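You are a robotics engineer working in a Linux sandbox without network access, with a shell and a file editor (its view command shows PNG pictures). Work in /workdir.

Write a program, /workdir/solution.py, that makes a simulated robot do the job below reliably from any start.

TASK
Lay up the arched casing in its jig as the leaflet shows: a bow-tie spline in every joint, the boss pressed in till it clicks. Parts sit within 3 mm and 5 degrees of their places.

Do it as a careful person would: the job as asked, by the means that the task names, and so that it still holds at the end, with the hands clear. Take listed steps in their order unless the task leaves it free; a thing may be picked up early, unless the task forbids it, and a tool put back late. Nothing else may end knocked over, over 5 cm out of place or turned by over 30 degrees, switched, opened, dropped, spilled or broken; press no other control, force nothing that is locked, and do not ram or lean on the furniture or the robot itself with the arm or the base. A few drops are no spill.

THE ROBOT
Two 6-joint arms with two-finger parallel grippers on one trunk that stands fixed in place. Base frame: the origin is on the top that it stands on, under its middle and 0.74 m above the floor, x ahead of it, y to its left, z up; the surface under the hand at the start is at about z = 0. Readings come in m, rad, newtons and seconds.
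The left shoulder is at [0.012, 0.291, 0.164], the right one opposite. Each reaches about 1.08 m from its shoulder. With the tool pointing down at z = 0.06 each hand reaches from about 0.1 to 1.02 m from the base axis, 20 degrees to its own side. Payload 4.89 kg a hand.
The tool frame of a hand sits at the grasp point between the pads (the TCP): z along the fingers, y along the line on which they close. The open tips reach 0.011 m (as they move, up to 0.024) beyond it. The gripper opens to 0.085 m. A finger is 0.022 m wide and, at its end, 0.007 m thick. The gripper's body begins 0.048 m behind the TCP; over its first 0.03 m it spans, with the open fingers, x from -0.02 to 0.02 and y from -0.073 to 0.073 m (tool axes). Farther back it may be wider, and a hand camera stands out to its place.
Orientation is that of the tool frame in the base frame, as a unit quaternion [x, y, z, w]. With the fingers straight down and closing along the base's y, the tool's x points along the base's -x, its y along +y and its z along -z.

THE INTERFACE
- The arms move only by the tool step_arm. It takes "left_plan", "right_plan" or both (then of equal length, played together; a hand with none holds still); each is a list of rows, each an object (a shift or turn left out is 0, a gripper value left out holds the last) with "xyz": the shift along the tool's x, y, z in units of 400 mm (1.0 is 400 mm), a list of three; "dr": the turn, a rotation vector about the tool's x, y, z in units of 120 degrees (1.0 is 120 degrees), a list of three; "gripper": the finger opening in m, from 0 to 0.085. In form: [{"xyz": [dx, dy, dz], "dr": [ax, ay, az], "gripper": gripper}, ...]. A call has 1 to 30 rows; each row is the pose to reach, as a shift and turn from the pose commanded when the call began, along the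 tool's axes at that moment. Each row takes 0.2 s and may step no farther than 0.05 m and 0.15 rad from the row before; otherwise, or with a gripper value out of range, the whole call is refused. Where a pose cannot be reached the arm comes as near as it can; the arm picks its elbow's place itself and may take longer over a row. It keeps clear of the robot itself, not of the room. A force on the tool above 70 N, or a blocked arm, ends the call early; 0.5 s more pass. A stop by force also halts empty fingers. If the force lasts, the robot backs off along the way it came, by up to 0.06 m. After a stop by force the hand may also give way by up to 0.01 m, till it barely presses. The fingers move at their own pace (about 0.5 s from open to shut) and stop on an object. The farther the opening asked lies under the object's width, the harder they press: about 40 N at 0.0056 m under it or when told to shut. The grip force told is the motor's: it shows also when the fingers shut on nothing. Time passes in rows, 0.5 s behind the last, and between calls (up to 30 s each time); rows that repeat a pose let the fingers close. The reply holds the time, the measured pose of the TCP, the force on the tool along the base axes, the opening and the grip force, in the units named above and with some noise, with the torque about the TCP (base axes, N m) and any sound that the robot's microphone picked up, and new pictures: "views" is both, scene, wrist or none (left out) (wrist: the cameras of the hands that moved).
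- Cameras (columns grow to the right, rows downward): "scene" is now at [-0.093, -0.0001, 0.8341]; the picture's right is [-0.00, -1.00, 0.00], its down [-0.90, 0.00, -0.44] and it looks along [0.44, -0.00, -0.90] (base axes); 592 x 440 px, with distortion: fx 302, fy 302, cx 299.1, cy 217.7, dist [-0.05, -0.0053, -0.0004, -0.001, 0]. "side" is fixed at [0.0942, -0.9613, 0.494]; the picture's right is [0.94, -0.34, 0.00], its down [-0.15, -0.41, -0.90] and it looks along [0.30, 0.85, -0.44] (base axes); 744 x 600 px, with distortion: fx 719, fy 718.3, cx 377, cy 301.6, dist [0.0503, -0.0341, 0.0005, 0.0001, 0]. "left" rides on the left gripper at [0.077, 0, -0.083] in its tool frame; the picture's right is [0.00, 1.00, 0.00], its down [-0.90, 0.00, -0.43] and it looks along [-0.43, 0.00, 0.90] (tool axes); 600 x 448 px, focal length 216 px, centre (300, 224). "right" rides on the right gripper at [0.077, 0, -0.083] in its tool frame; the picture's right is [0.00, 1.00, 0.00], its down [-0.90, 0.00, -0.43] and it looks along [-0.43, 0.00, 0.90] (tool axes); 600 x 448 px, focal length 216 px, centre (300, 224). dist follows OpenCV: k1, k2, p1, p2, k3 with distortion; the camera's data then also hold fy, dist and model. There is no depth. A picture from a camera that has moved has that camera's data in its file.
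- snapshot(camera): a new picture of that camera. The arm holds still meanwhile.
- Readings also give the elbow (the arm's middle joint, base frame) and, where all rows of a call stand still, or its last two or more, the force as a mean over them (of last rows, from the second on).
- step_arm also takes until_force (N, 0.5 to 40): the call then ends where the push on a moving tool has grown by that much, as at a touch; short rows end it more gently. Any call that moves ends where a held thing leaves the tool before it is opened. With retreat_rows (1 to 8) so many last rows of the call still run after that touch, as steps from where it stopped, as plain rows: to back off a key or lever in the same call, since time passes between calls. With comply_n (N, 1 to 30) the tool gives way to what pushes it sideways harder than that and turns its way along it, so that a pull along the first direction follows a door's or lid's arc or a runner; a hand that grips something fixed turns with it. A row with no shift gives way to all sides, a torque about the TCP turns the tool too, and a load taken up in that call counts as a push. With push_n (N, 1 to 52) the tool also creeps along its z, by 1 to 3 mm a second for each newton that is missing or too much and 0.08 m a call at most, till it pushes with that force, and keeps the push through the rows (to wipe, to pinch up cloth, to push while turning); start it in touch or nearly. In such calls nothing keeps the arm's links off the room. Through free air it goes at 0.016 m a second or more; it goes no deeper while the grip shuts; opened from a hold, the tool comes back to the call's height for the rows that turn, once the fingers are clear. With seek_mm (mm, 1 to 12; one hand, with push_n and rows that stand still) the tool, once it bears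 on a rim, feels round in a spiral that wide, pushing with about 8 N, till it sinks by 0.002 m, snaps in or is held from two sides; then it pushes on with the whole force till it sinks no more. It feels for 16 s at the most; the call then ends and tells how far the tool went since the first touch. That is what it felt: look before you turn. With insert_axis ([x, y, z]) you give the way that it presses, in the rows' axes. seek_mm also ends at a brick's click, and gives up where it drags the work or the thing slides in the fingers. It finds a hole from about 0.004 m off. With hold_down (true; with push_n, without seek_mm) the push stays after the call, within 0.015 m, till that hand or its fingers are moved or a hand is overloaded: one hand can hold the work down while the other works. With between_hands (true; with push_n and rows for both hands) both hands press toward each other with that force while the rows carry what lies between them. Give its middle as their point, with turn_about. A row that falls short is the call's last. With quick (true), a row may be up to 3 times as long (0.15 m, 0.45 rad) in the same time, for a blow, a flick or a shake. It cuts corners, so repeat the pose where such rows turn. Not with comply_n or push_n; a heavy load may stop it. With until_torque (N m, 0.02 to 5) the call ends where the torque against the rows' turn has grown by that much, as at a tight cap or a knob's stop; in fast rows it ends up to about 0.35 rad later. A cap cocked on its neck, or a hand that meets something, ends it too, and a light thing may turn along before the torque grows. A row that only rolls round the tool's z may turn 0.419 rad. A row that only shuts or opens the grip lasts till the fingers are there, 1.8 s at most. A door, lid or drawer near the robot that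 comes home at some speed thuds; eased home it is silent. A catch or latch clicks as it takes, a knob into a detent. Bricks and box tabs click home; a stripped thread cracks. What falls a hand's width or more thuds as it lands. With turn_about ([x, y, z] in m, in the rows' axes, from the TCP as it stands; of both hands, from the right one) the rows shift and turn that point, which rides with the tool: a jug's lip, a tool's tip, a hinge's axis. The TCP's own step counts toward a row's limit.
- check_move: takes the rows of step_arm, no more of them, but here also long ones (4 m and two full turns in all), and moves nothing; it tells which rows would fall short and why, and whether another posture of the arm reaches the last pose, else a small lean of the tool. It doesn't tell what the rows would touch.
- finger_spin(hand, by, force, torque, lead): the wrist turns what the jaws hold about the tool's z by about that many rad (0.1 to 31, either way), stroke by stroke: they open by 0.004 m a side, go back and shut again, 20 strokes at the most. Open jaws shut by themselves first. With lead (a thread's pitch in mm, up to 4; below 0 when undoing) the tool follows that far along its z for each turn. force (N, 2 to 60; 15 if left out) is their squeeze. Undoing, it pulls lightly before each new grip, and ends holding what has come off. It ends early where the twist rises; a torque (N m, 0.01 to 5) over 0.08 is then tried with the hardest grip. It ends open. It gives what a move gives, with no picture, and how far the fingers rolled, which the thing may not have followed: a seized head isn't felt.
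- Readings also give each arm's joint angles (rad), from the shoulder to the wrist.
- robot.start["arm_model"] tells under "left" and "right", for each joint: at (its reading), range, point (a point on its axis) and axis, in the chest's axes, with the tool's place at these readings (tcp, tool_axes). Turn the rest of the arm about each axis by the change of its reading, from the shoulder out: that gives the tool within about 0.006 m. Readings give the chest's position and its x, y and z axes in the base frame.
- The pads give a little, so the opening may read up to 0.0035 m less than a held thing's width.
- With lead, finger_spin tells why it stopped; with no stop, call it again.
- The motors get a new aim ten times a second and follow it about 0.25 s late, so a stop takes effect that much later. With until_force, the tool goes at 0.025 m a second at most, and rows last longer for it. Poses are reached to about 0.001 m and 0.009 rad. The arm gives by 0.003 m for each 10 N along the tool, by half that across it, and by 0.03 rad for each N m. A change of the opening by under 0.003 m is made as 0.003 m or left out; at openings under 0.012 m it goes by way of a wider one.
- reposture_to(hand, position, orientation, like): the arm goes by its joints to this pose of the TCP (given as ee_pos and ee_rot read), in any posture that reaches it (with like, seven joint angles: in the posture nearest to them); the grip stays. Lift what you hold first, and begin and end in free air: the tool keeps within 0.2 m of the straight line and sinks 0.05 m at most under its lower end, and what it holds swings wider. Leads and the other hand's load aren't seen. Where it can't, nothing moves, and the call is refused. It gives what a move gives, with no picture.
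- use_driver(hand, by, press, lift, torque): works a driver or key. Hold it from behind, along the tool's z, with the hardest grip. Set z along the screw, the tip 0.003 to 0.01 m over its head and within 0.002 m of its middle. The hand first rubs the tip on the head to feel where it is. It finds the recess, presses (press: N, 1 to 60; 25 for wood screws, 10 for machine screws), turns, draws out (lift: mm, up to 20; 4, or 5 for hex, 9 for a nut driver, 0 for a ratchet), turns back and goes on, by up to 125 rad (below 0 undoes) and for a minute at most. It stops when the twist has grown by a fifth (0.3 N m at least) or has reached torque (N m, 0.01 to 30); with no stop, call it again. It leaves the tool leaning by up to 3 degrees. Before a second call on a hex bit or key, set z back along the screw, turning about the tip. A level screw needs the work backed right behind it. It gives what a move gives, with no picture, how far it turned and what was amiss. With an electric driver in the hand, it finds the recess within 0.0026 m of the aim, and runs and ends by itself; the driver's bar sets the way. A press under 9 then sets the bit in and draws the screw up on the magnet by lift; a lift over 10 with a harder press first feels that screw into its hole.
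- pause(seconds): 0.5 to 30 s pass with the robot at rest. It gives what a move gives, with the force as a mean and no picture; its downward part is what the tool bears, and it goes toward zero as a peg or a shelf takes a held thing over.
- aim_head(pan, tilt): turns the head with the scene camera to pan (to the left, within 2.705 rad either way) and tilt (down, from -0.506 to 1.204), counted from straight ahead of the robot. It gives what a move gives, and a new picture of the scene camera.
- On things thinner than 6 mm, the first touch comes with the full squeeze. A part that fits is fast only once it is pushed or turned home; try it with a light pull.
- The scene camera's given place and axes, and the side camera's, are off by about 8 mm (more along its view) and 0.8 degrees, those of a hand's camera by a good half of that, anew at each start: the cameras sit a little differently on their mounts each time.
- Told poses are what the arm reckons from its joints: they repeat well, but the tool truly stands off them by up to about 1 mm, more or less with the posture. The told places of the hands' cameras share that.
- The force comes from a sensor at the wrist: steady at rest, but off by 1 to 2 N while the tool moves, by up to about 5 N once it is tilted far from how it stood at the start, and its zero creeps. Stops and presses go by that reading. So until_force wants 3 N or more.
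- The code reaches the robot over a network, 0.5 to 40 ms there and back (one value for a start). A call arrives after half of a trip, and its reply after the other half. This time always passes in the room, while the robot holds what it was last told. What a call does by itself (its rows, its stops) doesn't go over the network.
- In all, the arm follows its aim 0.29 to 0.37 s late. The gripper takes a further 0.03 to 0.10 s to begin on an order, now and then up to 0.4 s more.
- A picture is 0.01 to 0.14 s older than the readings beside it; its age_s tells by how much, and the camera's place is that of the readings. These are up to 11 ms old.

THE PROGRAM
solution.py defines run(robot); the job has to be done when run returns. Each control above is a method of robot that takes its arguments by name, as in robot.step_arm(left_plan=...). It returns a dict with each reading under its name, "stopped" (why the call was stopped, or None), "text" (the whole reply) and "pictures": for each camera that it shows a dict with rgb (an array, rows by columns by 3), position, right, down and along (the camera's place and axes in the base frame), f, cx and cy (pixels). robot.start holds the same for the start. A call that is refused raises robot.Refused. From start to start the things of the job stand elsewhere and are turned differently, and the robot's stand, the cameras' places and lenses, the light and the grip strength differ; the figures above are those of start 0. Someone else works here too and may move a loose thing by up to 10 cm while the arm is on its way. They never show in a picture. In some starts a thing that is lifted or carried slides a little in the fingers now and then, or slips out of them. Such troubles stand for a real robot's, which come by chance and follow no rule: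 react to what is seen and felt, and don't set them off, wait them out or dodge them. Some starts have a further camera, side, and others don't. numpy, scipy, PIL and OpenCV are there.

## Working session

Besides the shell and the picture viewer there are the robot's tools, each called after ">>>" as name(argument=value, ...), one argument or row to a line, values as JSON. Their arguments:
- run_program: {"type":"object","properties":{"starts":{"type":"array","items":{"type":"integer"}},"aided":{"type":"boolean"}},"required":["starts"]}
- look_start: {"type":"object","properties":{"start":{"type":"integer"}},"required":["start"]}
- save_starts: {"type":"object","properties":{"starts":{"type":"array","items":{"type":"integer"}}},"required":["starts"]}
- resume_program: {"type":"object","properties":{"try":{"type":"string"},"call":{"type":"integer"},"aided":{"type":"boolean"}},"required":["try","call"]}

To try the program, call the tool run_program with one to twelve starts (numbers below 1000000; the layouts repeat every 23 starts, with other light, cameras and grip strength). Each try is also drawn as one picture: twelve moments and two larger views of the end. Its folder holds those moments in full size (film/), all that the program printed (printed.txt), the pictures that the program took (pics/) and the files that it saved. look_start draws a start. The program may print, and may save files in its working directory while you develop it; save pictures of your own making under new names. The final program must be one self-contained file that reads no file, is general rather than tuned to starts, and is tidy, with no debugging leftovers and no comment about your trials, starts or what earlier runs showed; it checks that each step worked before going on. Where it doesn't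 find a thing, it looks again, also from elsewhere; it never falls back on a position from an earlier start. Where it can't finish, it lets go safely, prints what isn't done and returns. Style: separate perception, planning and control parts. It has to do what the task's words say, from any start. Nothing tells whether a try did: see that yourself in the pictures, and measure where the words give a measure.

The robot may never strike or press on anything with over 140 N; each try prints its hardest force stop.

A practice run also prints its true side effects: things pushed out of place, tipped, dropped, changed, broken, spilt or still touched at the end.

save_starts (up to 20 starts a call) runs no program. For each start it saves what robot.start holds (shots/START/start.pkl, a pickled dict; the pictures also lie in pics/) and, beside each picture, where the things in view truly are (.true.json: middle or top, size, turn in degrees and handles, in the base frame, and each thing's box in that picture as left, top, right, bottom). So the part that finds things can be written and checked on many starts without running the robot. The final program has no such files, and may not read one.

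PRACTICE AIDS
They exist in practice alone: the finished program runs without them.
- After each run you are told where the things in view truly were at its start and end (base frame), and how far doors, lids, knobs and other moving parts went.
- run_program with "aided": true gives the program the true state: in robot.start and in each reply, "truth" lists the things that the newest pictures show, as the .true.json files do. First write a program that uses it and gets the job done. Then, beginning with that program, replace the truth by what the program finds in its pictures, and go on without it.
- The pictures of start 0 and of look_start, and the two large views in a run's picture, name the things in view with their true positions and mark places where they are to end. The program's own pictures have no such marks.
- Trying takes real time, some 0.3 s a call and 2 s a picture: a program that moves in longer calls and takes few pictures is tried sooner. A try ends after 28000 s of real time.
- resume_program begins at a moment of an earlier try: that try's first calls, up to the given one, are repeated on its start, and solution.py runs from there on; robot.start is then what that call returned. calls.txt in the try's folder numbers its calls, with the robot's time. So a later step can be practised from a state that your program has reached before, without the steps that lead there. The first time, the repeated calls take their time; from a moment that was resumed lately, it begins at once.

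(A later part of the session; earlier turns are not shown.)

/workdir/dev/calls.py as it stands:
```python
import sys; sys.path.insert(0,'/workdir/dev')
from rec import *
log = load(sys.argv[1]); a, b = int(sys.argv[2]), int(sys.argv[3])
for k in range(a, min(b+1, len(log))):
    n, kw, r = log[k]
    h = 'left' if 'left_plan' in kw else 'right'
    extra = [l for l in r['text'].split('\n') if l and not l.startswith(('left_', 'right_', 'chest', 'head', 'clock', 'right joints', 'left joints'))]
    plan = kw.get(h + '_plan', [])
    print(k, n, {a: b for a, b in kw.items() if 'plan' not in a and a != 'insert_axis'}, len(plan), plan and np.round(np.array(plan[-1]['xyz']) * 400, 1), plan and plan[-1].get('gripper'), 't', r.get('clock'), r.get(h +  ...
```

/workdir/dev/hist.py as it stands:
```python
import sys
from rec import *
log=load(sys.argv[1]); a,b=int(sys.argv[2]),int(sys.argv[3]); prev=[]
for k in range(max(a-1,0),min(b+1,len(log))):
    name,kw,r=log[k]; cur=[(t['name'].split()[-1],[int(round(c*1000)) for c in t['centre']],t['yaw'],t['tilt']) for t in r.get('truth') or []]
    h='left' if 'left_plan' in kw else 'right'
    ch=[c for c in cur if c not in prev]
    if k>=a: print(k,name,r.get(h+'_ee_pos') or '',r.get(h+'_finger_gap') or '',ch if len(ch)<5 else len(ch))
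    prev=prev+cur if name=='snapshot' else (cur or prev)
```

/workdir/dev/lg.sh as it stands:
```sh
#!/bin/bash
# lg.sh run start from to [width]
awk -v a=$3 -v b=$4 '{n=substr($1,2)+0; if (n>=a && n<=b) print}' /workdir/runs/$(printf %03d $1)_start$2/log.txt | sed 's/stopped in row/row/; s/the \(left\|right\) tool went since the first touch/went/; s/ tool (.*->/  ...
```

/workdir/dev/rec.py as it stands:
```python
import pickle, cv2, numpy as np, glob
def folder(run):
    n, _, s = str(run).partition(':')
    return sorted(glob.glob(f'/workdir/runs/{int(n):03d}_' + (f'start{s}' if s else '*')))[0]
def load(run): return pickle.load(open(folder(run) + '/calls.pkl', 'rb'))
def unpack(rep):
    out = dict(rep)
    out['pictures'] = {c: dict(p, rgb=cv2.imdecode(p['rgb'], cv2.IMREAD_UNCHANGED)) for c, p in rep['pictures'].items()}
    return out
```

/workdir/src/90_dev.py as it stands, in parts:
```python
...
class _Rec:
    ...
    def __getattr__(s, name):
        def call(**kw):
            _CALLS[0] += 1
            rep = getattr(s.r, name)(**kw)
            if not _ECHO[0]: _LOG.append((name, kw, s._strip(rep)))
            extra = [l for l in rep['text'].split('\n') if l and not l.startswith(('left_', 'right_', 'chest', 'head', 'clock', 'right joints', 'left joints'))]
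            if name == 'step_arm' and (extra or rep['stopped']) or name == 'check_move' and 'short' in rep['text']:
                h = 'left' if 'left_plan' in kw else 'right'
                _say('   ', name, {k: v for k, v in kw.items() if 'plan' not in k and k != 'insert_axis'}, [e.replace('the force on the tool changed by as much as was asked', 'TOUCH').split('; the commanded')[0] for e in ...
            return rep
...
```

```bash
cd /workdir/dev && ./lg.sh 10 15 130 300 | cut -c1-220 | head -90
```

```text
#132 insert True [ 0.6 -0.1 0.1]mm [ 0.1 0.1 -0.1]deg F [-1.4, 0.5, 4.6]
#135 inspect upper right segment [ 0.5 -0. 0. ]mm [-0.1 -0. -0.2]deg True
#135 == lower left segment t=262.8
#135 take segment (352.5,509.0,-0.0 yaw-146.1 tilt0.0) left w0.0525 cost 0.0 -> (309.2,163.8,18.0 yaw-20.0 tilt0.0)
#139 look left 9 known, lacking [] strays 0
#145 took NO gap 0.0659
#145 take segment (351.7,510.5,-0.0 yaw-146.4 tilt0.0) left w0.0525 cost 0.0 -> (309.2,163.8,18.0 yaw-20.0 tilt0.0)
#147 look left 9 known, lacking [] strays 1
#147 took NO gap 0.0659
#147 take segment (236.2,338.1,-0.0 yaw18.6 tilt0.0) right w0.0525 cost 0.0 -> (309.2,163.8,18.0 yaw-20.0 tilt0.0)
#153 look right 9 known, lacking [] strays 0
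#158 took [ 0.4 -0. 0.7]mm [-0. -0.1 -0. ]deg gap 0.0527
#160 hold [ 0.4 -0.1 -0.9]mm [0.1 0.1 0.4]deg
#160 goal [0.5 1.3 0.4]mm [-0.1 -0. -0.1]deg
#167 step_arm {'until_force': 10} ['row 4 (right hand): TOUCH'] [0.3093, 0.1645, 0.0498] [-0.3, -1.0, -0.7] 0.0527
#168 step_arm {'push_n': 12, 'seek_mm': 3} ['went: [0.0034, -0.0026, 0.0001]', 'row 4 (right hand): SANK'] [0.3124, 0.162, 0.0467] [0.8, 0.9, 0.6] 0.0527
#168 insert True [ 3.9 -1.4 -0.9]mm [ 1. 0.3 -1.9]deg F [0.8, 0.9, 0.6]
#171 inspect lower left segment [-0.3 -0.2 -0.1]mm [ 0.1 -0.1 -0.3]deg True
#171 == upper left segment t=334.5
#171 take segment (451.3,522.0,-0.0 yaw-149.5 tilt0.0) left w0.0525 cost 0.0 -> (390.6,94.9,18.0 yaw-60.5 tilt0.0)
#177 look left 8 known, lacking [] strays 0
#182 took [0.6 0. 0. ]mm [ 0. -0.1 0. ]deg gap 0.0527
#184 hold [ 0.7 0.3 -0.1]mm [-0. 0.5 0.7]deg
#184 goal [-0.8 0.7 -0.1]mm [-0. 0. 0.]deg
#186 step_arm {'until_force': 8} ['row 2 (left hand): TOUCH'] [0.3949, 0.0956, 0.062] [0.5, -0.4, 1.1] 0.0527
#186 insert False [ 1.1 3.7 14.9]mm [ 0.1 -0.1 0.1]deg F [0.5, -0.4, 1.1]
#189 hold [-1.2 0.3 0.2]mm [0.2 8.2 0.2]deg
#189 goal [-0.6 0.4 0.1]mm [-0. 0. 0.]deg
#191 step_arm {'until_force': 8} ['row 2 (left hand): TOUCH'] [0.3935, 0.0965, 0.0615] [-0.1, -0.1, 1.3] 0.0527
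#191 insert False [ 0.4 3.5 14.4]mm [0. 0.4 0.2]deg F [-0.1, -0.1, 1.3]
#194 hold [-2.4 0.1 -0.2]mm [ 0.1 7.7 -0. ]deg
#194 goal [-0.6 0.5 -0.2]mm [-0. 0.1 0. ]deg
#196 step_arm {'until_force': 8} ['row 2 (left hand): TOUCH'] [0.3911, 0.098, 0.0605] [-2.3, -0.2, -0.9] 0.0527
#196 insert False [ 0.4 1.9 13.8]mm [-0.3 0.1 -0.1]deg F [-2.3, -0.2, -0.9]
#197 FIND AGAIN segment
#204 look left 7 known, lacking ['segment'] strays 0
#207 look left 7 known, lacking ['segment'] strays 1
#211 look left 7 known, lacking ['segment'] strays 0
#214 look left 7 known, lacking ['segment'] strays 1
#217 look left 7 known, lacking ['segment'] strays 1
#219 look left 7 known, lacking ['segment'] strays 0
#224 look right 7 known, lacking ['segment'] strays 0
#228 look right 7 known, lacking ['segment'] strays 1
#236 look left 7 known, lacking ['segment'] strays 0
#239 look left 7 known, lacking ['segment'] strays 1
#241 look left 7 known, lacking ['segment'] strays 0
#246 look left 7 known, lacking ['segment'] strays 0
#249 look left 7 known, lacking ['segment'] strays 1
#253 look left 7 known, lacking ['segment'] strays 0
#255 look left 7 known, lacking ['segment'] strays 0
#257 look left 7 known, lacking ['segment'] strays 0
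#257 FIND AGAIN segment
#263 look left 7 known, lacking ['segment'] strays 0
#268 look left 7 known, lacking ['segment'] strays 0
#271 look left 7 known, lacking ['segment'] strays 2
#274 look left 7 known, lacking ['segment'] strays 0
#277 look left 7 known, lacking ['segment'] strays 0
#280 look left 7 known, lacking ['segment'] strays 0
#284 look left 7 known, lacking ['segment'] strays 0
#287 look left 7 known, lacking ['segment'] strays 0
#295 look right 7 known, lacking ['segment'] strays 0
#299 look right 7 known, lacking ['segment'] strays 1
```

```bash
cd /workdir/dev && python hist.py 10:15 135 172 | cut -c1-200; python calls.py 10:15 139 146 | cut -c1-260;  python calls.py 10:15 161 170 | cut -c1-260
```

```text
135 snapshot   []
136 step_arm [0.4826, 0.2626, 0.0979] 0.0659 []
137 step_arm [0.3822, 0.4841, 0.0902] 0.0659 []
138 step_arm [0.3521, 0.5086, 0.0884] 0.0659 []
139 snapshot   []
140 check_move   []
141 step_arm [0.3514, 0.5113, 0.0642] 0.0659 []
142 step_arm [0.3515, 0.5108, 0.0286] 0.0659 [('segment', [449, 525, 11], -149.0, 0)]
143 step_arm [0.3515, 0.5108, 0.0286]  []
144 step_arm [0.3515, 0.5108, 0.0285] 0.0659 []
145 step_arm [0.3512, 0.5103, 0.0889] 0.0659 []
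146 step_arm [0.3513, 0.5102, 0.089] 0.0659 []
147 snapshot   []
148 step_arm [-0.2149, 0.6816, 0.3111] 0.0853 []
149 step_arm [-0.2462, 0.6517, 0.3215] 0.0853 []
150 step_arm [0.2363, -0.9058, 0.2485] 0.0659 [('panel', [400, -830, 70], 0.0, 0)]
151 step_arm [0.5143, -0.1759, 0.1568] 0.0659 [('leaflet', [628, 21, 133], -92.0, 0)]
152 step_arm [0.2352, 0.3386, 0.0878] 0.0659 []
153 snapshot   []
154 check_move   []
155 step_arm [0.2367, 0.3388, 0.0632] 0.0659 []
156 step_arm [0.237, 0.3389, 0.0284] 0.0659 []
157 step_arm [0.2369, 0.3388, 0.0286] 0.0527 [('segment', [238, 336, 11], 18.0, 0)]
158 step_arm [0.2366, 0.3387, 0.0884] 0.0527 [('segment', [238, 336, 71], 18.0, 0)]
159 step_arm [0.3089, 0.164, 0.1057] 0.0527 [('segment', [307, 161, 88], -20.0, 0), ('leaflet', [628, 21, 133], -92.0, 0)]
160 snapshot   []
161 step_arm [0.3102, 0.168, 0.0741] 0.0527 [('segment', [309, 165, 57], -20.0, 0)]
162 step_arm [0.3094, 0.1658, 0.056] 0.0527 [('segment', [308, 163, 38], -20.0, 0)]
163 step_arm [0.3094, 0.1647, 0.0556] 0.0527 [('segment', [308, 162, 38], -20.0, 0)]
164 step_arm [0.3094, 0.1656, 0.0563] 0.0527 [('segment', [308, 163, 39], -20.0, 0)]
165 step_arm [0.3094, 0.1647, 0.0566] 0.0527 [('segment', [308, 162, 39], -20.0, 0)]
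166 step_arm [0.3095, 0.1658, 0.0561] 0.0527 [('segment', [308, 163, 39], -20.0, 0)]
167 step_arm [0.3093, 0.1645, 0.0498] 0.0527 [('segment', [308, 161, 32], -20.0, 1)]
168 step_arm [0.3124, 0.162, 0.0467] 0.0527 [('block', [231, 174, 29], -90.0, 0), ('segment', [311, 159, 29], -22.0, 1)]
169 step_arm [0.3124, 0.162, 0.0467] 0.0659 [('segment', [311, 159, 29], -21.0, 0)]
170 step_arm [0.3124, 0.1615, 0.1064] 0.0659 []
171 snapshot   []
172 step_arm [0.4249, -0.5361, 0.1993] 0.0848 [('panel', [400, -830, 70], 0.0, 0)]
139 snapshot {'camera': 'left'} 0 [] [] t None None F None gap None None ['taken']
140 check_move {} 2 [ 0.4 -1.7 59.9] None t None None F None gap None None ['every row is in reach']
141 step_arm {} 2 [ 0.3 -1.7 24.9] None t 276.0 [0.3514, 0.5113, 0.0642] F [-0.2, -0.8, 0.0] gap 0.0659 0.0 []
142 step_arm {'until_force': 8} 2 [-0.   0.2 35. ] None t 278.1 [0.3515, 0.5108, 0.0286] F [-0.5, 0.0, 0.3] gap 0.0659 0.0 []
143 step_arm {} 1 [ 0. -0. -0.] 0.0 t 279.3 [0.3515, 0.5108, 0.0286] F [-0.1, -0.4, 0.1] gap 0.0 24.2 []
144 step_arm {} 1 [ 0. -0.  0.] 0.0655 t 280.7 [0.3515, 0.5108, 0.0285] F [-0.2, -0.1, 0.0] gap 0.0659 0.0 []
145 step_arm {} 5 [  0.    0.1 -60. ] None t 282.3 [0.3512, 0.5103, 0.0889] F [-0.1, -0.1, -0.7] gap 0.0659 0.0 []
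146 step_arm {} 2 [ 0.1  0.2 -0.2] 0.0655 t 284.3 [0.3513, 0.5102, 0.089] F [0.1, -0.1, -0.6] gap 0.0659 0.1 []
161 step_arm {} 2 [-0.   4.3 31.6] None t 318.6 [0.3102, 0.168, 0.0741] F [0.0, 0.1, 0.0] gap 0.0527 29.6 []
162 step_arm {'until_force': 8} 2 [-0.1 -3.  18.4] None t 320.2 [0.3094, 0.1658, 0.056] F [0.2, 0.5, 0.0] gap 0.0527 29.5 []
163 step_arm {} 1 [-0.  -0.2 -0. ] None t 321.0 [0.3094, 0.1647, 0.0556] F [0.1, 0.6, -0.1] gap 0.0527 29.3 []
164 step_arm {} 1 [ 0.2  0.3 -0.4] None t 321.8 [0.3094, 0.1656, 0.0563] F [-0.1, 0.4, -0.2] gap 0.0527 29.4 []
165 step_arm {} 1 [-0.  -0.3  0.1] None t 322.6 [0.3094, 0.1647, 0.0566] F [-0.1, 0.5, -0.2] gap 0.0527 29.6 []
166 step_arm {} 1 [0.2 0.3 0.3] None t 323.5 [0.3095, 0.1658, 0.0561] F [0.1, 0.5, 0.1] gap 0.0527 29.8 []
167 step_arm {'until_force': 10} 4 [-0.1 -0.2  9.4] None t 325.1 [0.3093, 0.1645, 0.0498] F [-0.3, -1.0, -0.7] gap 0.0527 29.5 ['stopped in row 4 (right hand): the force on the tool changed by as much as was asked; the ']
168 step_arm {'push_n': 12, 'seek_mm': 3} 4 [ 0. -0.  0.] None t 331.9 [0.3124, 0.162, 0.0467] F [0.8, 0.9, 0.6] gap 0.0527 29.4 ['the right tool went since the first touch: [0.0034, -0.0026, 0.0001]', 'stopped in row 4 (right hand): it sank and bears again, o
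169 step_arm {} 1 [0. 0. 0.] 0.0655 t 332.9 [0.3124, 0.162, 0.0467] F [0.3, 0.2, 0.4] gap 0.0659 0.0 []
170 step_arm {} 5 [  0.1   0.4 -60. ] None t 334.5 [0.3124, 0.1615, 0.1064] F [0.2, 0.7, 0.2] gap 0.0659 0.1 []
```

```bash
cd /workdir/dev && python calls.py 10:7 92 104 200| cut -c1-420; python hist.py 10:7 92 104 | cut -c1-200; python calls.py 10:8 192 201 200| cut -c1-420; python hist.py 10:8 192 201 | cut -c1-200
```

```text
92 snapshot {'camera': 'left'} 0 [] [] t None None F None gap None None ['taken']
93 step_arm {} 11 [-224.   287.9   21.3] 0.0655 t 197.6 [0.4551, 0.512, 0.0891] F [-0.1, -0.2, -0.2] gap 0.0659 0.1 []
94 snapshot {'camera': 'left'} 0 [] [] t None None F None gap None None ['taken']
95 check_move {} 2 [ 0.1 -0.  60. ] None t None None F None gap None None ['every row is in reach']
96 step_arm {} 2 [ 0.1 -0.  25. ] None t 199.0 [0.4553, 0.5118, 0.0648] F [-0.1, -0.4, -0.3] gap 0.0659 0.1 []
97 step_arm {'until_force': 8} 2 [ 0.2  0.  35.2] None t 201.1 [0.4551, 0.5118, 0.0295] F [0.2, -0.7, -0.2] gap 0.0659 0.0 []
98 step_arm {} 1 [-0. -0. -0.] 0.0 t 201.8 [0.455, 0.5114, 0.0299] F [-1.2, -0.1, 0.4] gap 0.0528 35.9 ['stops so far: 1, the hardest at 70 N', 'stopped in row 1 (left hand): the force on the tool passed its limit at 70 N (the readings are from after the stop); the commanded pose is now the measured one']
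99 step_arm {} 5 [  0.    0.1 -60. ] None t 203.6 [0.4549, 0.5116, 0.0898] F [0.2, 0.2, -0.3] gap 0.0528 0.0 ['stops so far: 1, the hardest at 70 N']
100 step_arm {} 20 [ -90.8 -550.4  -21.1] None t 208.3 [0.2498, -0.0072, 0.1088] F [0.4, -0.9, -0.5] gap 0.0528 0.1 ['stops so far: 1, the hardest at 70 N']
101 step_arm {} 3 [31.2 83.4  1.2] None t 209.6 [0.309, -0.075, 0.1077] F [-0.1, -0.2, 0.2] gap 0.0528 0.1 ['stops so far: 1, the hardest at 70 N']
102 snapshot {'camera': 'left'} 0 [] [] t None None F None gap None None ['taken']
103 step_arm {} 20 [  85.1 -196.    -2.3] 0.058499999999999996 t 215.9 [0.3213, 0.1383, 0.1096] F [0.1, -0.1, -0.1] gap 0.0589 0.0 ['stops so far: 1, the hardest at 70 N']
104 step_arm {} 20 [ 15.  185.9  -0.3] 0.058499999999999996 t 220.6 [0.4234, 0.2946, 0.1099] F [-0.3, -0.9, 0.1] gap 0.0589 0.1 ['stops so far: 1, the hardest at 70 N']
92 snapshot   []
93 step_arm [0.4551, 0.512, 0.0891] 0.0659 []
94 snapshot   []
95 check_move   []
96 step_arm [0.4553, 0.5118, 0.0648] 0.0659 []
97 step_arm [0.4551, 0.5118, 0.0295] 0.0659 []
98 step_arm [0.455, 0.5114, 0.0299] 0.0528 []
99 step_arm [0.4549, 0.5116, 0.0898] 0.0528 []
100 step_arm [0.2498, -0.0072, 0.1088] 0.0528 []
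101 step_arm [0.309, -0.075, 0.1077] 0.0528 []
102 snapshot   []
103 step_arm [0.3213, 0.1383, 0.1096] 0.0589 []
104 step_arm [0.4234, 0.2946, 0.1099] 0.0589 []
192 step_arm {} 6 [  0.9 -44.8   6.1] 0.048999999999999995 t 382.1 [0.4565, -0.2023, 0.0956] F [-0.9, 0.2, 0.4] gap 0.0488 0.0 []
193 snapshot {'camera': 'right'} 0 [] [] t None None F None gap None None ['taken']
194 check_move {} 2 [ 0.8  0.5 60.1] None t None None F None gap None None ['every row is in reach']
195 step_arm {} 2 [ 0.8  0.5 25.1] None t 383.6 [0.4568, -0.2033, 0.0701] F [-0.7, 0.0, 0.2] gap 0.0488 0.1 []
196 step_arm {'until_force': 8} 2 [-0.1  0.  34.9] None t 385.7 [0.4567, -0.2033, 0.0361] F [-0.3, -0.1, 0.3] gap 0.0488 0.2 []
197 step_arm {} 1 [ 0.  0. -0.] 0.0 t 387.3 [0.4615, -0.2028, 0.0373] F [13.3, -0.1, 1.1] gap 0.036 27.0 []
198 step_arm {} 5 [ -0.   -0.5 -60. ] None t 388.3 [0.4618, -0.2026, 0.0386] F [0.6, 0.1, -0.1] gap 0.036 26.1 ['stops so far: 1, the hardest at 70 N', 'stopped in row 3 (right hand): the force on the tool passed its limit at 70 N (the readings are from after the stop); the commanded pose is now the measured one']
199 step_arm {} 20 [-109.2   78.2  -87.2] None t 393.2 [0.3681, -0.1055, 0.1245] F [0.0, -0.3, 0.5] gap 0.036 26.2 ['stops so far: 1, the hardest at 70 N']
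200 step_arm {} 4 [14.8  0.5 -1.6] None t 394.6 [0.3557, -0.0962, 0.1259] F [-0.3, -0.3, -0.1] gap 0.036 25.8 ['stops so far: 1, the hardest at 70 N']
201 snapshot {'camera': 'right'} 0 [] [] t None None F None gap None None ['taken']
192 step_arm [0.4565, -0.2023, 0.0956] 0.0488 []
193 snapshot   []
194 check_move   []
195 step_arm [0.4568, -0.2033, 0.0701] 0.0488 []
196 step_arm [0.4567, -0.2033, 0.0361] 0.0488 []
197 step_arm [0.4615, -0.2028, 0.0373] 0.036 [('spline', [462, -203, 12], 99.0, 1)]
198 step_arm [0.4618, -0.2026, 0.0386] 0.036 [('spline', [462, -203, 13], 99.0, 0)]
199 step_arm [0.3681, -0.1055, 0.1245] 0.036 [('spline', [368, -105, 99], -34.0, 1)]
200 step_arm [0.3557, -0.0962, 0.1259] 0.036 [('spline', [356, -96, 101], -49.0, 1)]
201 snapshot   []
```

```bash
cd /workdir/dev && sed -i "s/'right joints', 'left joints'))\]/'right joints', 'left joints', 'stops so far'))]/" ../src/90_dev.py calls.py && ./lg.sh 10 5 135 260 330 | head -60; cat ov.py; cat replay.py
```

```text
#138 look left 9 known, lacking [] strays 0
#143 took [-1. 0. 0.2]mm [-0. -0. -0.]deg gap 0.0529
#146 hold [-0.4 0.1 -0.2]mm [-0. 0.1 0.7]deg
#146 goal [-0.6 -0.7 0.1]mm [-0.1 -0.1 0.1]deg
#150 insert True [ 0.3 -0.4 0.1]mm [ 0.1 -0.1 -0. ]deg F [-0.2, 0.3, 1.2]
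#153 inspect lower left segment [-0. -0.2 -0.2]mm [ 0. 0. -0.]deg True
#153 == upper left segment t=278.3
#153 take segment (195.0,384.4,-0.0 yaw-86.5 tilt0.0) right w0.0525 cost 8.9 -> (391.1,45.4,18.0 yaw-60.7 tilt0.0)
#159 look right 8 known, lacking [] strays 0
#160 check_move {} ["right hand would fall short: row 2 (row 2: the arm would meet the robot's body; short by 0.015 m and 0.0 rad; no clear posture reaches the last pose from here; it does with the tool turned by [0.017, 0.227, 0.14] rad about the base axes)"] None None None
#160 took NO gap 0.0659
#160 take segment (195.5,384.5,0.0 yaw-86.6 tilt0.0) right w0.0525 cost 8.9 -> (391.1,45.4,18.0 yaw-60.7 tilt0.0)
#163 look right 8 known, lacking [] strays 0
#164 check_move {} ["right hand would fall short: row 2 (row 2: the arm would meet the robot's body; short by 0.016 m and 0.0 rad; no clear posture reaches the last pose from here; it does with the tool turned by [0.017, 0.227, 0.14] rad about the base axes)"] None None None
#164 took NO gap 0.0659
#164 take segment (194.6,384.8,0.0 yaw-86.5 tilt0.0) right w0.0525 cost 9.6 -> (391.1,45.4,18.0 yaw-60.7 tilt0.0)
#167 look right 8 known, lacking [] strays 0
#168 check_move {} ["right hand would fall short: row 2 (row 2: the arm would meet the robot's body; short by 0.019 m and 0.0 rad; no clear posture reaches the last pose from here; it does with the tool turned by [-0.017, 0.227, 0.14] rad about the base axes)"] None None None
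#168 took NO gap 0.0588
#168 take segment (195.2,384.5,0.0 yaw-86.6 tilt0.0) right w0.0525 cost 9.4 -> (391.1,45.4,18.0 yaw-60.7 tilt0.0)
#171 look right 8 known, lacking [] strays 0
#172 check_move {} ["right hand would fall short: row 2 (row 2: the arm would meet the robot's body; short by 0.019 m and 0.0 rad; no clear posture reaches the last pose from here; it does with the tool turned by [-0.017, 0.227, 0.14] rad about the base axes)"] None None None
#172 took NO gap 0.0588
#172 take segment (194.8,384.6,0.1 yaw-86.6 tilt0.0) right w0.0525 cost 9.6 -> (376.4,319.8,0.0 yaw-150.0 tilt0.0)
#175 look right 8 known, lacking [] strays 0
#180 took [-0.6 0. -0.4]mm [ 0. 0.1 -0. ]deg gap 0.0529
#185 step_arm {'until_force': 5} ['the right forearm leant on something, up to 35 N'] [0.3443, 0.3055, 0.0278] [-2.2, -0.4, 4.4] 0.0529
#186 step_arm {} ['the right forearm leant on something, up to 40 N'] [0.3437, 0.307, 0.0267] [-2.1, 0.6, 1.6] 0.0655
#187 step_arm {} ['the right forearm leant on something, up to 29 N'] [0.3205, 0.2949, 0.0761] [-1.4, 1.1, 1.2] 0.0655
import numpy as np, cv2
from numpy.linalg import inv
def image(v): return np.round(v.light**(1/2.2)-10 if hasattr(v,"light") else (v.tone/10)**2-10)[:,:,::-1].clip(0,255).astype(np.uint8)
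def overlay(m, v, things, centre=None, half=75, scale=4, colours=None, cover=True, others=None):
    im = image(v)
    if cover:
        edge = v.covered & ~m.grown(v.covered, -1); im[edge] = (0, 0, 200)
    if centre is None: x0, y0, w, h = 0, 0, im.shape[1], im.shape[0]
    else:
        c = v.project(np.array(centre)[None])[0]; x0, y0, w, h = int(c[0]) - half, int(c[1]) - half, 2*half, 2*half
    M = np.array([[scale, 0, -scale*x0 + (scale-1)/2], [0, scale, -scale*y0 + (scale-1)/2]], float)
    big = cv2.warpAffine(im, M, (w*scale, h*scale), flags=cv2.INTER_CUBIC)
    for k, t in enumerate(things):
        mm = m.match_edges(v, t.shape, inv(v.pose) @ t.pose, [o for o in (things if others is None else others) if o is not t], 2)
        for p in v.project(m.apply(t.pose, mm.points)):
            cv2.circle(big, np.round(M @ np.r_[p, 1]).astype(int).tolist(), 1, colours[k] if colours else (0, 255, 0), -1)
    return big
def sheet(ims, cols, path='/workdir/view/a.png'):
    ims = list(ims) + [np.zeros_like(ims[0])] * (-len(ims) % cols)
    cv2.imwrite(path, np.vstack([np.hstack(ims[k:k+cols]) for k in range(0, len(ims), cols)]))
"""Replay a recorded run through the code that made it (or the current one), collecting perception inputs."""
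import sys, copy, types, glob, pickle
sys.path.insert(0, '/workdir/dev')
from rec import *
class End(BaseException): pass
class Fake:
    class Refused(Exception): pass
    def __init__(s, log, upto=None): s.log, s.k, s.start, s.upto = log, 0, unpack(log[0][2]), upto or len(log) - 1
    def __getattr__(s, name):
        def call(**kw):
            s.k += 1
            if s.k > s.upto or s.log[s.k][0] != name: print('replay ends at', s.k); raise End
            return unpack(s.log[s.k][2])
        return call
def module(run, current=False, dev=False):
    d = folder(run)
    src = open('/workdir/dev/sol.py' if current else d + '/solution.py').read()
    src = src.split('# ---------------------------------------------------------------- development')[0]
    if dev: src += open('/workdir/src/90_dev.py').read()
    m = types.ModuleType('sol'); sys.modules['sol'] = m
    exec(compile(src, '/workdir/dev/sol.py' if current else d + '/solution.py', 'exec'), m.__dict__)
    if dev: m._ECHO[0] = True
    return m
def play(m, run, upto=None):
    f = Fake(load(run), upto); m.FAKE = f
    try: m.run(f)
    except End: pass
if __name__ == '__main__':
    play(module(sys.argv[1], 'cur' in sys.argv, True), sys.argv[1], int(sys.argv[2]) if sys.argv[2:] and sys.argv[2].isdigit() else None)
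```

```bash
cd /workdir/dev && ./lg.sh 10 14 1 500 230 | tail -22; cat ds.py; ls data | tr '\n' ' '
```

```text
#249 hold [-0.2 -0.1 -0.2]mm [ 0. 0. -0.1]deg
#249 goal [-0.2 0.6 0.4]mm [-0. 0.1 0.1]deg
#252 step_arm {'until_force': 10} ['row 5 (right hand): TOUCH'] [0.4085, 0.0471, 0.0732] [0.5, -0.4, 1.0] 0.0359
#253 step_arm {'push_n': 12, 'seek_mm': 3} ['went: [0.0003, 0.0, -0.0082]', 'row 4 (right hand): SANK'] [0.4085, 0.047, 0.0651] [-0.4, -0.5, 1.6] 0.0359
#253 insert True [ 0.3 0.1 -0.9]mm [-0.1 0.1 -0.2]deg F [-0.4, -0.5, 1.6]
#256 inspect top right spline [-0.1 0.7 0. ]mm [-0.1 -0. 0.4]deg True
#256 == bottom left spline t=510.9
#256 take spline (254.2,-151.0,-0.0 yaw90.5 tilt0.0) right w0.036 cost 1.0 -> (255.5,224.0,30.0 yaw90.2 tilt0.0)
#258 look right 4 known, lacking [] strays 0
#258 took NO gap 0.0488
#258 take spline (254.2,-151.0,-0.0 yaw90.5 tilt0.0) right w0.036 cost 1.0 -> (255.5,224.0,30.0 yaw90.2 tilt0.0)
#260 look right 4 known, lacking [] strays 0
#260 took NO gap 0.0488
#260 take spline (254.2,-151.0,-0.0 yaw90.5 tilt0.0) right w0.036 cost 1.0 -> (255.5,224.0,30.0 yaw90.2 tilt0.0)
#262 look right 4 known, lacking [] strays 0
#262 took NO gap 0.0488
#262 take spline (254.2,-151.0,-0.0 yaw90.5 tilt0.0) right w0.036 cost 1.0 -> (255.5,224.0,30.0 yaw90.2 tilt0.0)
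#264 look right 4 known, lacking [] strays 0
#264 took NO gap 0.0488
#264 take spline (254.2,-151.0,-0.0 yaw90.5 tilt0.0) right w0.036 cost 1.0 -> (255.5,224.0,30.0 yaw90.2 tilt0.0)
#266 look right 4 known, lacking [] strays 0
#266 took NO gap 0.0488
import sys, glob, pickle, cv2, numpy as np
sys.path.insert(0, '/workdir/dev')
import sol as m
from sol import *
from ov import *
np.set_printoptions(precision=2, suppress=True, linewidth=200)
SH = {s.name: s for s in PART_SHAPES}
def entries(kind=None, pattern='*'):
    for f in sorted(glob.glob(f'/workdir/dev/data/{pattern}.pkl')):
        for e in pickle.load(open(f, 'rb')):
            if kind in (None, e['kind']): yield dict(e, run=f.split('/')[-1][:-4])
def view_of(e, mount=None):
    arms = [Arm(h, posture_for(h, t), g) for h, (t, g) in e['arm_tools'].items()]
    pic = dict(e['picture'], rgb=cv2.imdecode(e['picture']['rgb'], cv2.IMREAD_UNCHANGED))
    return View(pic, e['mount'] if mount is None else mount, [b for a in arms for b in robot_blocks(a, e['cam'])] + MAST_FOOT + [MAST])
def world_of(e):
    w = e['world']; W = World(w['table'], Thing(JIG, w['jig'].copy()), Thing(LEAFLET, w['leaflet']))
    for s in W.slots:
        if s.name in w['placed']: s.part = Thing(s.shape, w['placed'][s.name].copy())
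    W.loose = [Thing(SH[n], p.copy(), d) for n, p, d in w['loose']]; W.blue = {k: list(v) for k, v in w['blue'].items()}
    return W
def true_near(e, thing):
    c = [t for t in e['truth'] or [] if thing.shape.name in t['name']]
    return min(c, key=lambda t: norm(t['centre'] - thing.middle)) if c else None
import os
MOUNTS = pickle.load(open('/workdir/dev/mounts.pkl', 'rb')) if os.path.exists('/workdir/dev/mounts.pkl') else {}
def best_view(e): return view_of(e, MOUNTS.get((e['run'], e['cam']), [None])[0])
def true_thing(t):
    s = [s for s in PART_SHAPES if s.name in t['name']]
    if not s or t['tilt'] > 2: return None
    pose = flat(0, 0, 0, t['yaw'] * DEG); th = Thing(s[0], pose)
    th.pose = moved(pose, np.r_[np.array(t['centre'][:2]) - th.middle[:2], t['foot_top_z'][0]]); return th
10_10.pkl 10_5.pkl 10_6.pkl 10_7.pkl 10_8.pkl 10_9.pkl 9_0.pkl 9_1.pkl 9_3.pkl 9_4.pkl 
```

```bash
cd /workdir/dev && cat > pic.py <<'E'
import sys; from rec import *
ims=[]
for a in sys.argv[1:]:
    run,k=a.rsplit('#',1); log=load(run)
    for c,p in unpack(log[int(k)][2])['pictures'].items(): ims.append(cv2.resize(p['rgb'][:,:,::-1],(600,448)))
ims+=[np.zeros_like(ims[0])]*(len(ims)%2 if len(ims)>1 else 0)
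cv2.imwrite('/workdir/view/a.png', ims[0] if len(ims)==1 else np.vstack([np.hstack(ims[k:k+2]) for k in range(0,len(ims),2)]))
E
python pic.py '10:14#258' '10:7#94' '10:5#175' '10:8#193'; python calls.py 10:5 180 188 120 | cut -c1-250; python hist.py 10:5 178 188 | cut -c1-200; python - <<'E'
from rec import *
log=load('10:5')
for k in (184,185,186): print(log[k][2]['right_joint angles'], log[k][2]['right_elbow'], log[k][2]['left_joint angles'], log[k][2]['right_ee_rot'])
print([t for t in log[0][2]['truth'] if 'leaflet' in t['name']])
E
pgrep -af collect
```

```text
180 step_arm {} 5 [ 26.3   0.  -53.9] None t 345.3 [0.1927, 0.3235, 0.0783] F [0.0, 0.5, 1.0] gap 0.0529 33.9 []
181 step_arm {} 20 [ 47.4  57.2 -55.9] None t 350.1 [0.2492, 0.3053, 0.1499] F [-1.1, 0.3, 1.0] gap 0.0529 34.1 []
182 step_arm {} 20 [-39.3 -44.5  15.5] None t 354.7 [0.3099, 0.2949, 0.1502] F [-2.1, 1.4, 0.7] gap 0.0529 34.2 []
183 step_arm {} 7 [-38.3  32.   52.9] None t 356.8 [0.3195, 0.2943, 0.0774] F [-2.3, 1.0, 1.9] gap 0.0529 33.5 []
184 step_arm {} 2 [-17.4   0.1  35.9] None t 357.8 [0.3354, 0.3004, 0.0431] F [-3.8, 0.5, 5.4] gap 0.0529 34.3 []
185 step_arm {'until_force': 5} 2 [-10.5  -0.1  19.5] None t 359.4 [0.3443, 0.3055, 0.0278] F [-2.2, -0.4, 4.4] gap 0.0529 34.1 ['the right forearm leant on something, up to 35 N']
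186 step_arm {} 1 [ 0. -0.  0.] 0.0655 t 360.4 [0.3437, 0.307, 0.0267] F [-2.1, 0.6, 1.6] gap 0.0655 0.0 ['the right forearm leant on something, up to 40 N']
187 step_arm {} 5 [ 26.6  -0.2 -53.8] None t 362.1 [0.3205, 0.2949, 0.0761] F [-1.4, 1.1, 1.2] gap 0.0655 0.1 ['the right forearm leant on something, up to 29 N']
178 step_arm [0.1944, 0.349, 0.0242] 0.0659 []
179 step_arm [0.1945, 0.3489, 0.0241] 0.0529 [('segment', [189, 384, 11], -82.0, 0)]
180 step_arm [0.1927, 0.3235, 0.0783] 0.0529 [('segment', [187, 356, 54], -81.0, 17)]
181 step_arm [0.2492, 0.3053, 0.1499] 0.0529 [('segment', [266, 325, 118], -125.0, 111)]
182 step_arm [0.3099, 0.2949, 0.1502] 0.0529 [('segment', [336, 315, 128], -153.0, 34), ('leaflet', [620, -27, 133], -89.0, 0)]
183 step_arm [0.3195, 0.2943, 0.0774] 0.0529 [('segment', [346, 313, 53], -144.0, 17)]
184 step_arm [0.3354, 0.3004, 0.0431] 0.0529 [('segment', [363, 320, 23], -145.0, 11)]
185 step_arm [0.3443, 0.3055, 0.0278] 0.0529 [('segment', [373, 326, 14], -145.0, 3)]
186 step_arm [0.3437, 0.307, 0.0267] 0.0655 [('block', [233, 124, 30], -90.0, 2), ('segment', [373, 325, 11], -145.0, 0), ('segment', [309, 110, 29], -20.0, 0)]
187 step_arm [0.3205, 0.2949, 0.0761] 0.0655 [('block', [233, 124, 29], -90.0, 0)]
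[1.211, 0.88, 0.0, 1.614, 3.234, 2.182, -2.576] [0.168, -0.111, 0.435] [-2.85, -0.321, 0.0, 1.899, 1.578, 1.573, -0.002] [0.878, 0.179, 0.435, -0.091]
[1.201, 0.918, 0.0, 1.587, 3.246, 2.173, -2.58] [0.1751, -0.1031, 0.4221] [-2.85, -0.321, 0.0, 1.899, 1.578, 1.573, -0.002] [0.878, 0.178, 0.434, -0.092]
[1.199, 0.918, 0.0, 1.587, 3.248, 2.161, -2.587] [0.176, -0.1033, 0.422] [-2.85, -0.321, 0.0, 1.899, 1.578, 1.573, -0.002] [0.879, 0.182, 0.431, -0.094]
[{'name': 'leaflet', 'centre': [0.62, -0.027, 0.133], 'size': [0.42, 0.193, 0.265], 'yaw': -89.0, 'tilt': 0, 'foot_top_z': [0.0, 0.265]}]
```

View /workdir/view/a.png

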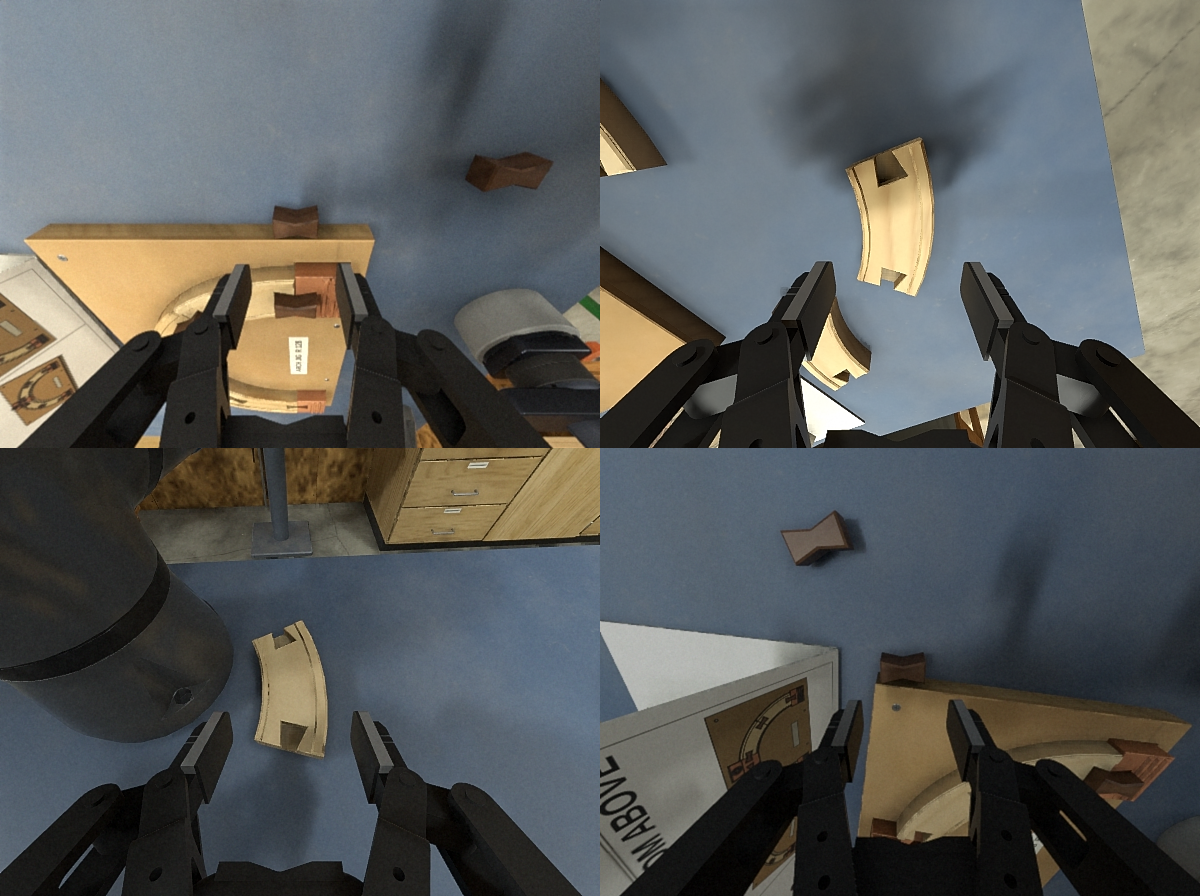

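```bash
cd /workdir/dev && for s in 6 7 8 9 10 11 12 13 16; do echo "-- $s"; awk '/== boss/{f=1} f' ../runs/010_start$s/log.txt | grep -v 'look \|== boss\| goal \| took' | sed "s/'stops so far[^']*', //; s/stopped in row/row/; s/the \(left\|right\) tool went since the first touch/went/; s/it sank and bears again, or is held from two sides/SANK/; s/  */ /g; s/; the commanded.*'\]/]/" | grep -v "\['stops so far" | cut -c1-150; done; cat t_plan.py
```

```text
-- 6
#327 take boss (536.6,-289.8,0.0 yaw25.8 tilt0.0) left w0.027 cost 0.0 tool (536.6,-289.8,31.1 yaw175.8 tilt0.0) -> (444.9,71.0,42.5 yaw-89.9 tilt0.0)
#338 hold [0.2 0.2 0.2]mm [ 0. -0. 0.]deg
#343 step_arm {'until_force': 10} ['row 3 (left hand): TOUCH'] [0.4452, 0.0697, 0.0771] [0.4, 0.1, 0.5] 0.0277
#344 step_arm {'push_n': 12, 'seek_mm': 3} ['went: [-0.0006, -0.0012, -0.0043]', 'row 4 (left hand): SANK'] [0.4449, 0.0684, 0.0726] [0.3, 1.8, 0.4] 0
#344 insert True [ 1. -0.6 2. ]mm [-0.2 1.1 0.8]deg F [0.3, 1.8, 0.4]
#354 step_arm {'push_n': 35} ['heard: snap'] [0.4464, 0.0678, 0.0835] [-4.5, 2.2, 34.6] 0.0
#356 inspect boss [0.6 0.5 0.1]mm [ 0. 0. -0.]deg True
-- 7
#309 take boss (283.6,-460.0,-0.0 yaw22.5 tilt0.0) left w0.027 cost 1.0 tool (282.3,-456.9,32.7 yaw112.5 tilt10.0) -> (444.4,69.2,42.5 yaw-90.1 tilt0.
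#318 hold [ 0.3 -0.1 0.3]mm [-0. 0. 0.]deg
#321 step_arm {'until_force': 10} ['row 3 (left hand): TOUCH'] [0.4488, 0.0691, 0.0783] [0.8, -0.8, 1.3] 0.0282
#322 step_arm {'push_n': 12, 'seek_mm': 3} ['went: [-0.0009, -0.0012, -0.0043]', 'row 4 (left hand): SANK'] [0.4478, 0.068, 0.0738] [1.1, 1.3, 1.4] 0.
#322 insert True [ 1.3 -0.3 2.3]mm [-0.2 0.9 1.1]deg F [1.1, 1.3, 1.4]
#329 step_arm {'push_n': 35} ['heard: snap', 'stops so far: 1, the hardest at 70 N'] [0.4456, 0.0671, 0.0826] [-5.0, 0.7, 35.0] 0.0
#331 inspect boss [ 0.3 -0. 0. ]mm [ 0.1 -0. 0. ]deg True
-- 8
#288 take boss (414.4,-426.9,0.0 yaw0.9 tilt0.0) right w0.027 cost 0.0 tool (414.4,-426.9,31.1 yaw-179.1 tilt0.0) -> (444.6,20.6,42.5 yaw-89.8 tilt0.0
#301 hold [ 0.1 -0.2 0.1]mm [-0. -0. 0.]deg
#304 step_arm {'until_force': 10} ['row 3 (right hand): TOUCH'] [0.4454, 0.0207, 0.0776] [-0.9, -0.5, 0.5] 0.0276
#305 step_arm {'push_n': 12, 'seek_mm': 3} ['went: [-0.0002, -0.001, -0.0057]', 'row 4 (right hand): SANK'] [0.4453, 0.0198, 0.0715] [-0.8, -0.2, 1.8]
#305 insert True [ 1.2 -0.7 1. ]mm [-0.4 -0.2 -0.2]deg F [-0.8, -0.2, 1.8]
#312 step_arm {'push_n': 35} ['heard: snap', 'stops so far: 1, the hardest at 70 N'] [0.4461, 0.0203, 0.0834] [-6.0, -3.4, 35.6] 0.0
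#314 inspect boss [1.2 0.5 0.2]mm [-0. 0.1 0. ]deg True
-- 9
#316 take boss (344.6,-260.4,-0.0 yaw8.8 tilt0.0) left w0.027 cost 0.0 tool (344.6,-260.4,31.1 yaw-171.2 tilt0.0) -> (444.7,70.9,42.5 yaw-89.9 tilt0.0
#325 hold [-0.3 0.1 -0.3]mm [ 0. -0. -0.]deg
#329 step_arm {'push_n': 12, 'seek_mm': 3} ['went: [-0.0012, 0.0, -0.0046]', 'row 4 (left hand): SANK'] [0.444, 0.0707, 0.0712] [1.3, -0.3, 0.0] 0.027
#329 insert True [ 0.5 -0.6 1.6]mm [ 0.5 -0.1 -0.6]deg F [1.3, -0.3, 0.0]
#336 step_arm {'push_n': 35} ['heard: snap'] [0.4446, 0.0702, 0.083] [-4.8, 5.0, 35.4] 0.0
#338 inspect boss [1.4 0.1 0.1]mm [-0. 0.1 0. ]deg True
-- 10
#280 take boss (270.8,-424.5,0.0 yaw22.4 tilt0.0) left w0.027 cost 0.0 tool (270.8,-424.5,31.1 yaw-157.6 tilt0.0) -> (444.3,69.9,42.5 yaw-90.1 tilt0.0
#290 hold [0.2 0. 0.2]mm [-0. -0. 0.]deg
#295 step_arm {'push_n': 12, 'seek_mm': 3} ['went: [-0.0001, -0.0021, -0.003]', 'row 4 (left hand): SANK'] [0.4446, 0.0672, 0.0741] [-0.7, -0.5, 0.7] 
#295 insert True [2.7 0.9 3.4]mm [ 0.6 0.6 -0. ]deg F [-0.7, -0.5, 0.7]
#302 step_arm {'push_n': 35} ['heard: snap'] [0.4456, 0.0664, 0.0836] [-5.3, 1.3, 34.5] 0.0
#304 inspect boss [1.1 0.5 0.1]mm [-0. 0.1 -0. ]deg True
-- 11
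#317 take boss (177.1,-369.8,-0.0 yaw14.7 tilt0.0) left w0.027 cost 1.4 tool (180.3,-368.9,32.7 yaw14.7 tilt10.0) -> (444.7,-29.4,42.5 yaw-89.8 tilt0.
#331 hold [-1.1 0. -6.5]mm [ 0. -0. -0.]deg
#337 insert True [-0.3 0.1 3.3]mm [-0.1 0.1 -0.2]deg F [0.0, 0.3, 0.1]
#344 step_arm {'push_n': 35} ['heard: snap'] [0.4461, -0.0309, 0.0828] [-7.4, 6.7, 34.1] 0.0
#346 inspect boss [-0.1 0.7 -0. ]mm [-0. 0. -0.]deg True
-- 12
#304 take boss (354.2,-311.5,0.0 yaw15.5 tilt0.0) right w0.027 cost 0.0 tool (354.2,-311.5,31.1 yaw135.5 tilt0.0) -> (443.9,-30.2,42.5 yaw-59.9 tilt0.
#313 hold [ 0.5 -0.1 0.5]mm [-0. -0. 0.]deg
#319 step_arm {'until_force': 10} ['row 3 (right hand): TOUCH'] [0.4451, -0.0297, 0.077] [0.3, -1.3, 0.5] 0.0278
#320 step_arm {'push_n': 12, 'seek_mm': 3} ['went: [0.0003, -0.0023, 0.0007]', 'row 4 (right hand): SANK'] [0.4454, -0.0322, 0.0727] [-0.8, 0.8, 0.2] 
#320 insert True [2.2 0.5 2. ]mm [-0.2 1.2 0.2]deg F [-0.8, 0.8, 0.2]
#327 step_arm {'push_n': 35} ['heard: snap'] [0.4458, -0.0319, 0.0827] [-6.6, -3.8, 35.9] 0.0
#329 inspect boss [0.8 0.9 0. ]mm [ 0. 0.1 30. ]deg True
-- 13
#286 take boss (137.1,-565.5,0.0 yaw14.1 tilt0.0) right w0.027 cost 2.1 tool (138.8,-572.4,33.5 yaw-75.9 tilt20.0) -> (444.3,-80.6,42.5 yaw-90.0 tilt0
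#298 hold [ 0.4 -0. 0.4]mm [-0. 0. 0.]deg
#302 insert True [-0.2 0. 3.4]mm [ 0.1 0. -0.2]deg F [0.1, 2.7, 0.7]
#309 step_arm {'push_n': 35} ['heard: snap'] [0.445, -0.08, 0.0834] [-8.9, -4.7, 35.4] 0.0
#311 inspect boss [-0.5 0.9 0.2]mm [-0.1 -0. 0. ]deg True
-- 16
#314 take boss (364.7,-320.8,0.0 yaw7.0 tilt0.0) left w0.027 cost 0.0 tool (364.7,-320.8,31.1 yaw-173.0 tilt0.0) -> (445.0,70.0,42.5 yaw-90.0 tilt0.0)
#323 hold [0.2 0.2 0.3]mm [ 0. -0. -0.]deg
#328 step_arm {'push_n': 12, 'seek_mm': 3} ['went: [-0.0005, 0.0004, -0.0052]', 'row 4 (left hand): SANK'] [0.4444, 0.0701, 0.0717] [-0.1, 0.6, 2.9] 0
#328 insert True [ 0. -0.1 1. ]mm [ 0.2 0. -0.1]deg F [-0.1, 0.6, 2.9]
#335 step_arm {'push_n': 35} ['heard: snap'] [0.4455, 0.0694, 0.0832] [-5.1, 4.7, 36.1] 0.0
#337 inspect boss [0.5 0.3 0. ]mm [-0. 0.1 0. ]deg True
from t_parts import *
import sys
def world_of(s):
    jig,L,l=J[s]; jy=(jig-(l-L))[1,3]; jx=(jig-(l-L))[0,3]
    tb=np.float32([[-.095,jy-.6],[.77,jy-.6],[.77,jy+.6],[-.095,jy+.6]])
    W=World(tb,Thing(JIG,flat(jx,jy,0,-90*DEG)),Thing(LEAFLET,L)); W.bare[:]=True
    for t in truth.things(s):
        sh=NAME.get(t['name'][:3])
        if sh: W.loose.append(Thing(sh,flat(*t['centre'][:2],0,t['yaw']*DEG)@flat(0,-sh.centre[1])))
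    return W
def lean(T): return int(np.degrees(np.arccos(min(1,-T[2,2]))).round())
if __name__=='__main__':
  for s in map(int,sys.argv[1:]):
    W=world_of(s); t0=time.time(); out=[]; cur={h:PARKED for h in HANDS}
    def paths(p,c):
        sp=Space(W,c.hand,target=p); a=p.pose@c.hold; b=c.goal@c.hold; A,B=(posture_for(c.hand,moved(T,STANDOFF*way_out(T))) for T in (a,b))
        p1=sp.path(cur[c.hand],A,c.opening); p2=Space(W,c.hand,away=p).path(A,B,c.width,apply(inv(c.hold),p.shape.corners))
        for h in HANDS: cur[h]=PARKED
        cur[c.hand]=B
        return ('' if p1 else '!P1')+('' if p2 else '!P2')
    for slot in W.slots:
        for k in range(3):
            ps=[p for p in W.loose if p.shape is slot.shape]
            opts=sorted([(c.cost,i,c,p) for i,p in enumerate(ps) for h in HANDS for c in carries_to_slot(W,h,p,slot)[:1]],key=lambda o:o[0])
            if opts:
                _,_,c,p=opts[0]; out.append(f"{slot.shape.name[:3]}{c.hand[0]}{lean(c.goal@c.hold)}:{c.cost:.0f}"+paths(p,c)); W.loose.remove(p); p.pose=c.goal; slot.part=p; break
            opts=sorted([(c.cost,i,c,p) for i,p in enumerate(ps) for h in HANDS for c in carries_to_table(W,h,p)[:1]],key=lambda o:o[0])
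            if not opts:
                p=ps[0]; out.append(f"<<NO {slot.name} {p.middle[:2].round(2)}>>"); W.loose.remove(p); p.pose=W.jig.pose@slot.pose; slot.part=p; break
            _,_,c,p=opts[0]; out.append(f"[F{c.hand[0]}{lean(c.goal@c.hold)}:{c.cost:.0f}{paths(p,c)}]"); p.pose=c.goal
        else: out.append(f'<<LOOP {slot.name}>>'); W.loose.remove(p); p.pose=W.jig.pose@slot.pose; slot.part=p
    print(s,round(time.time()-t0),' '.join(out),flush=True)
```

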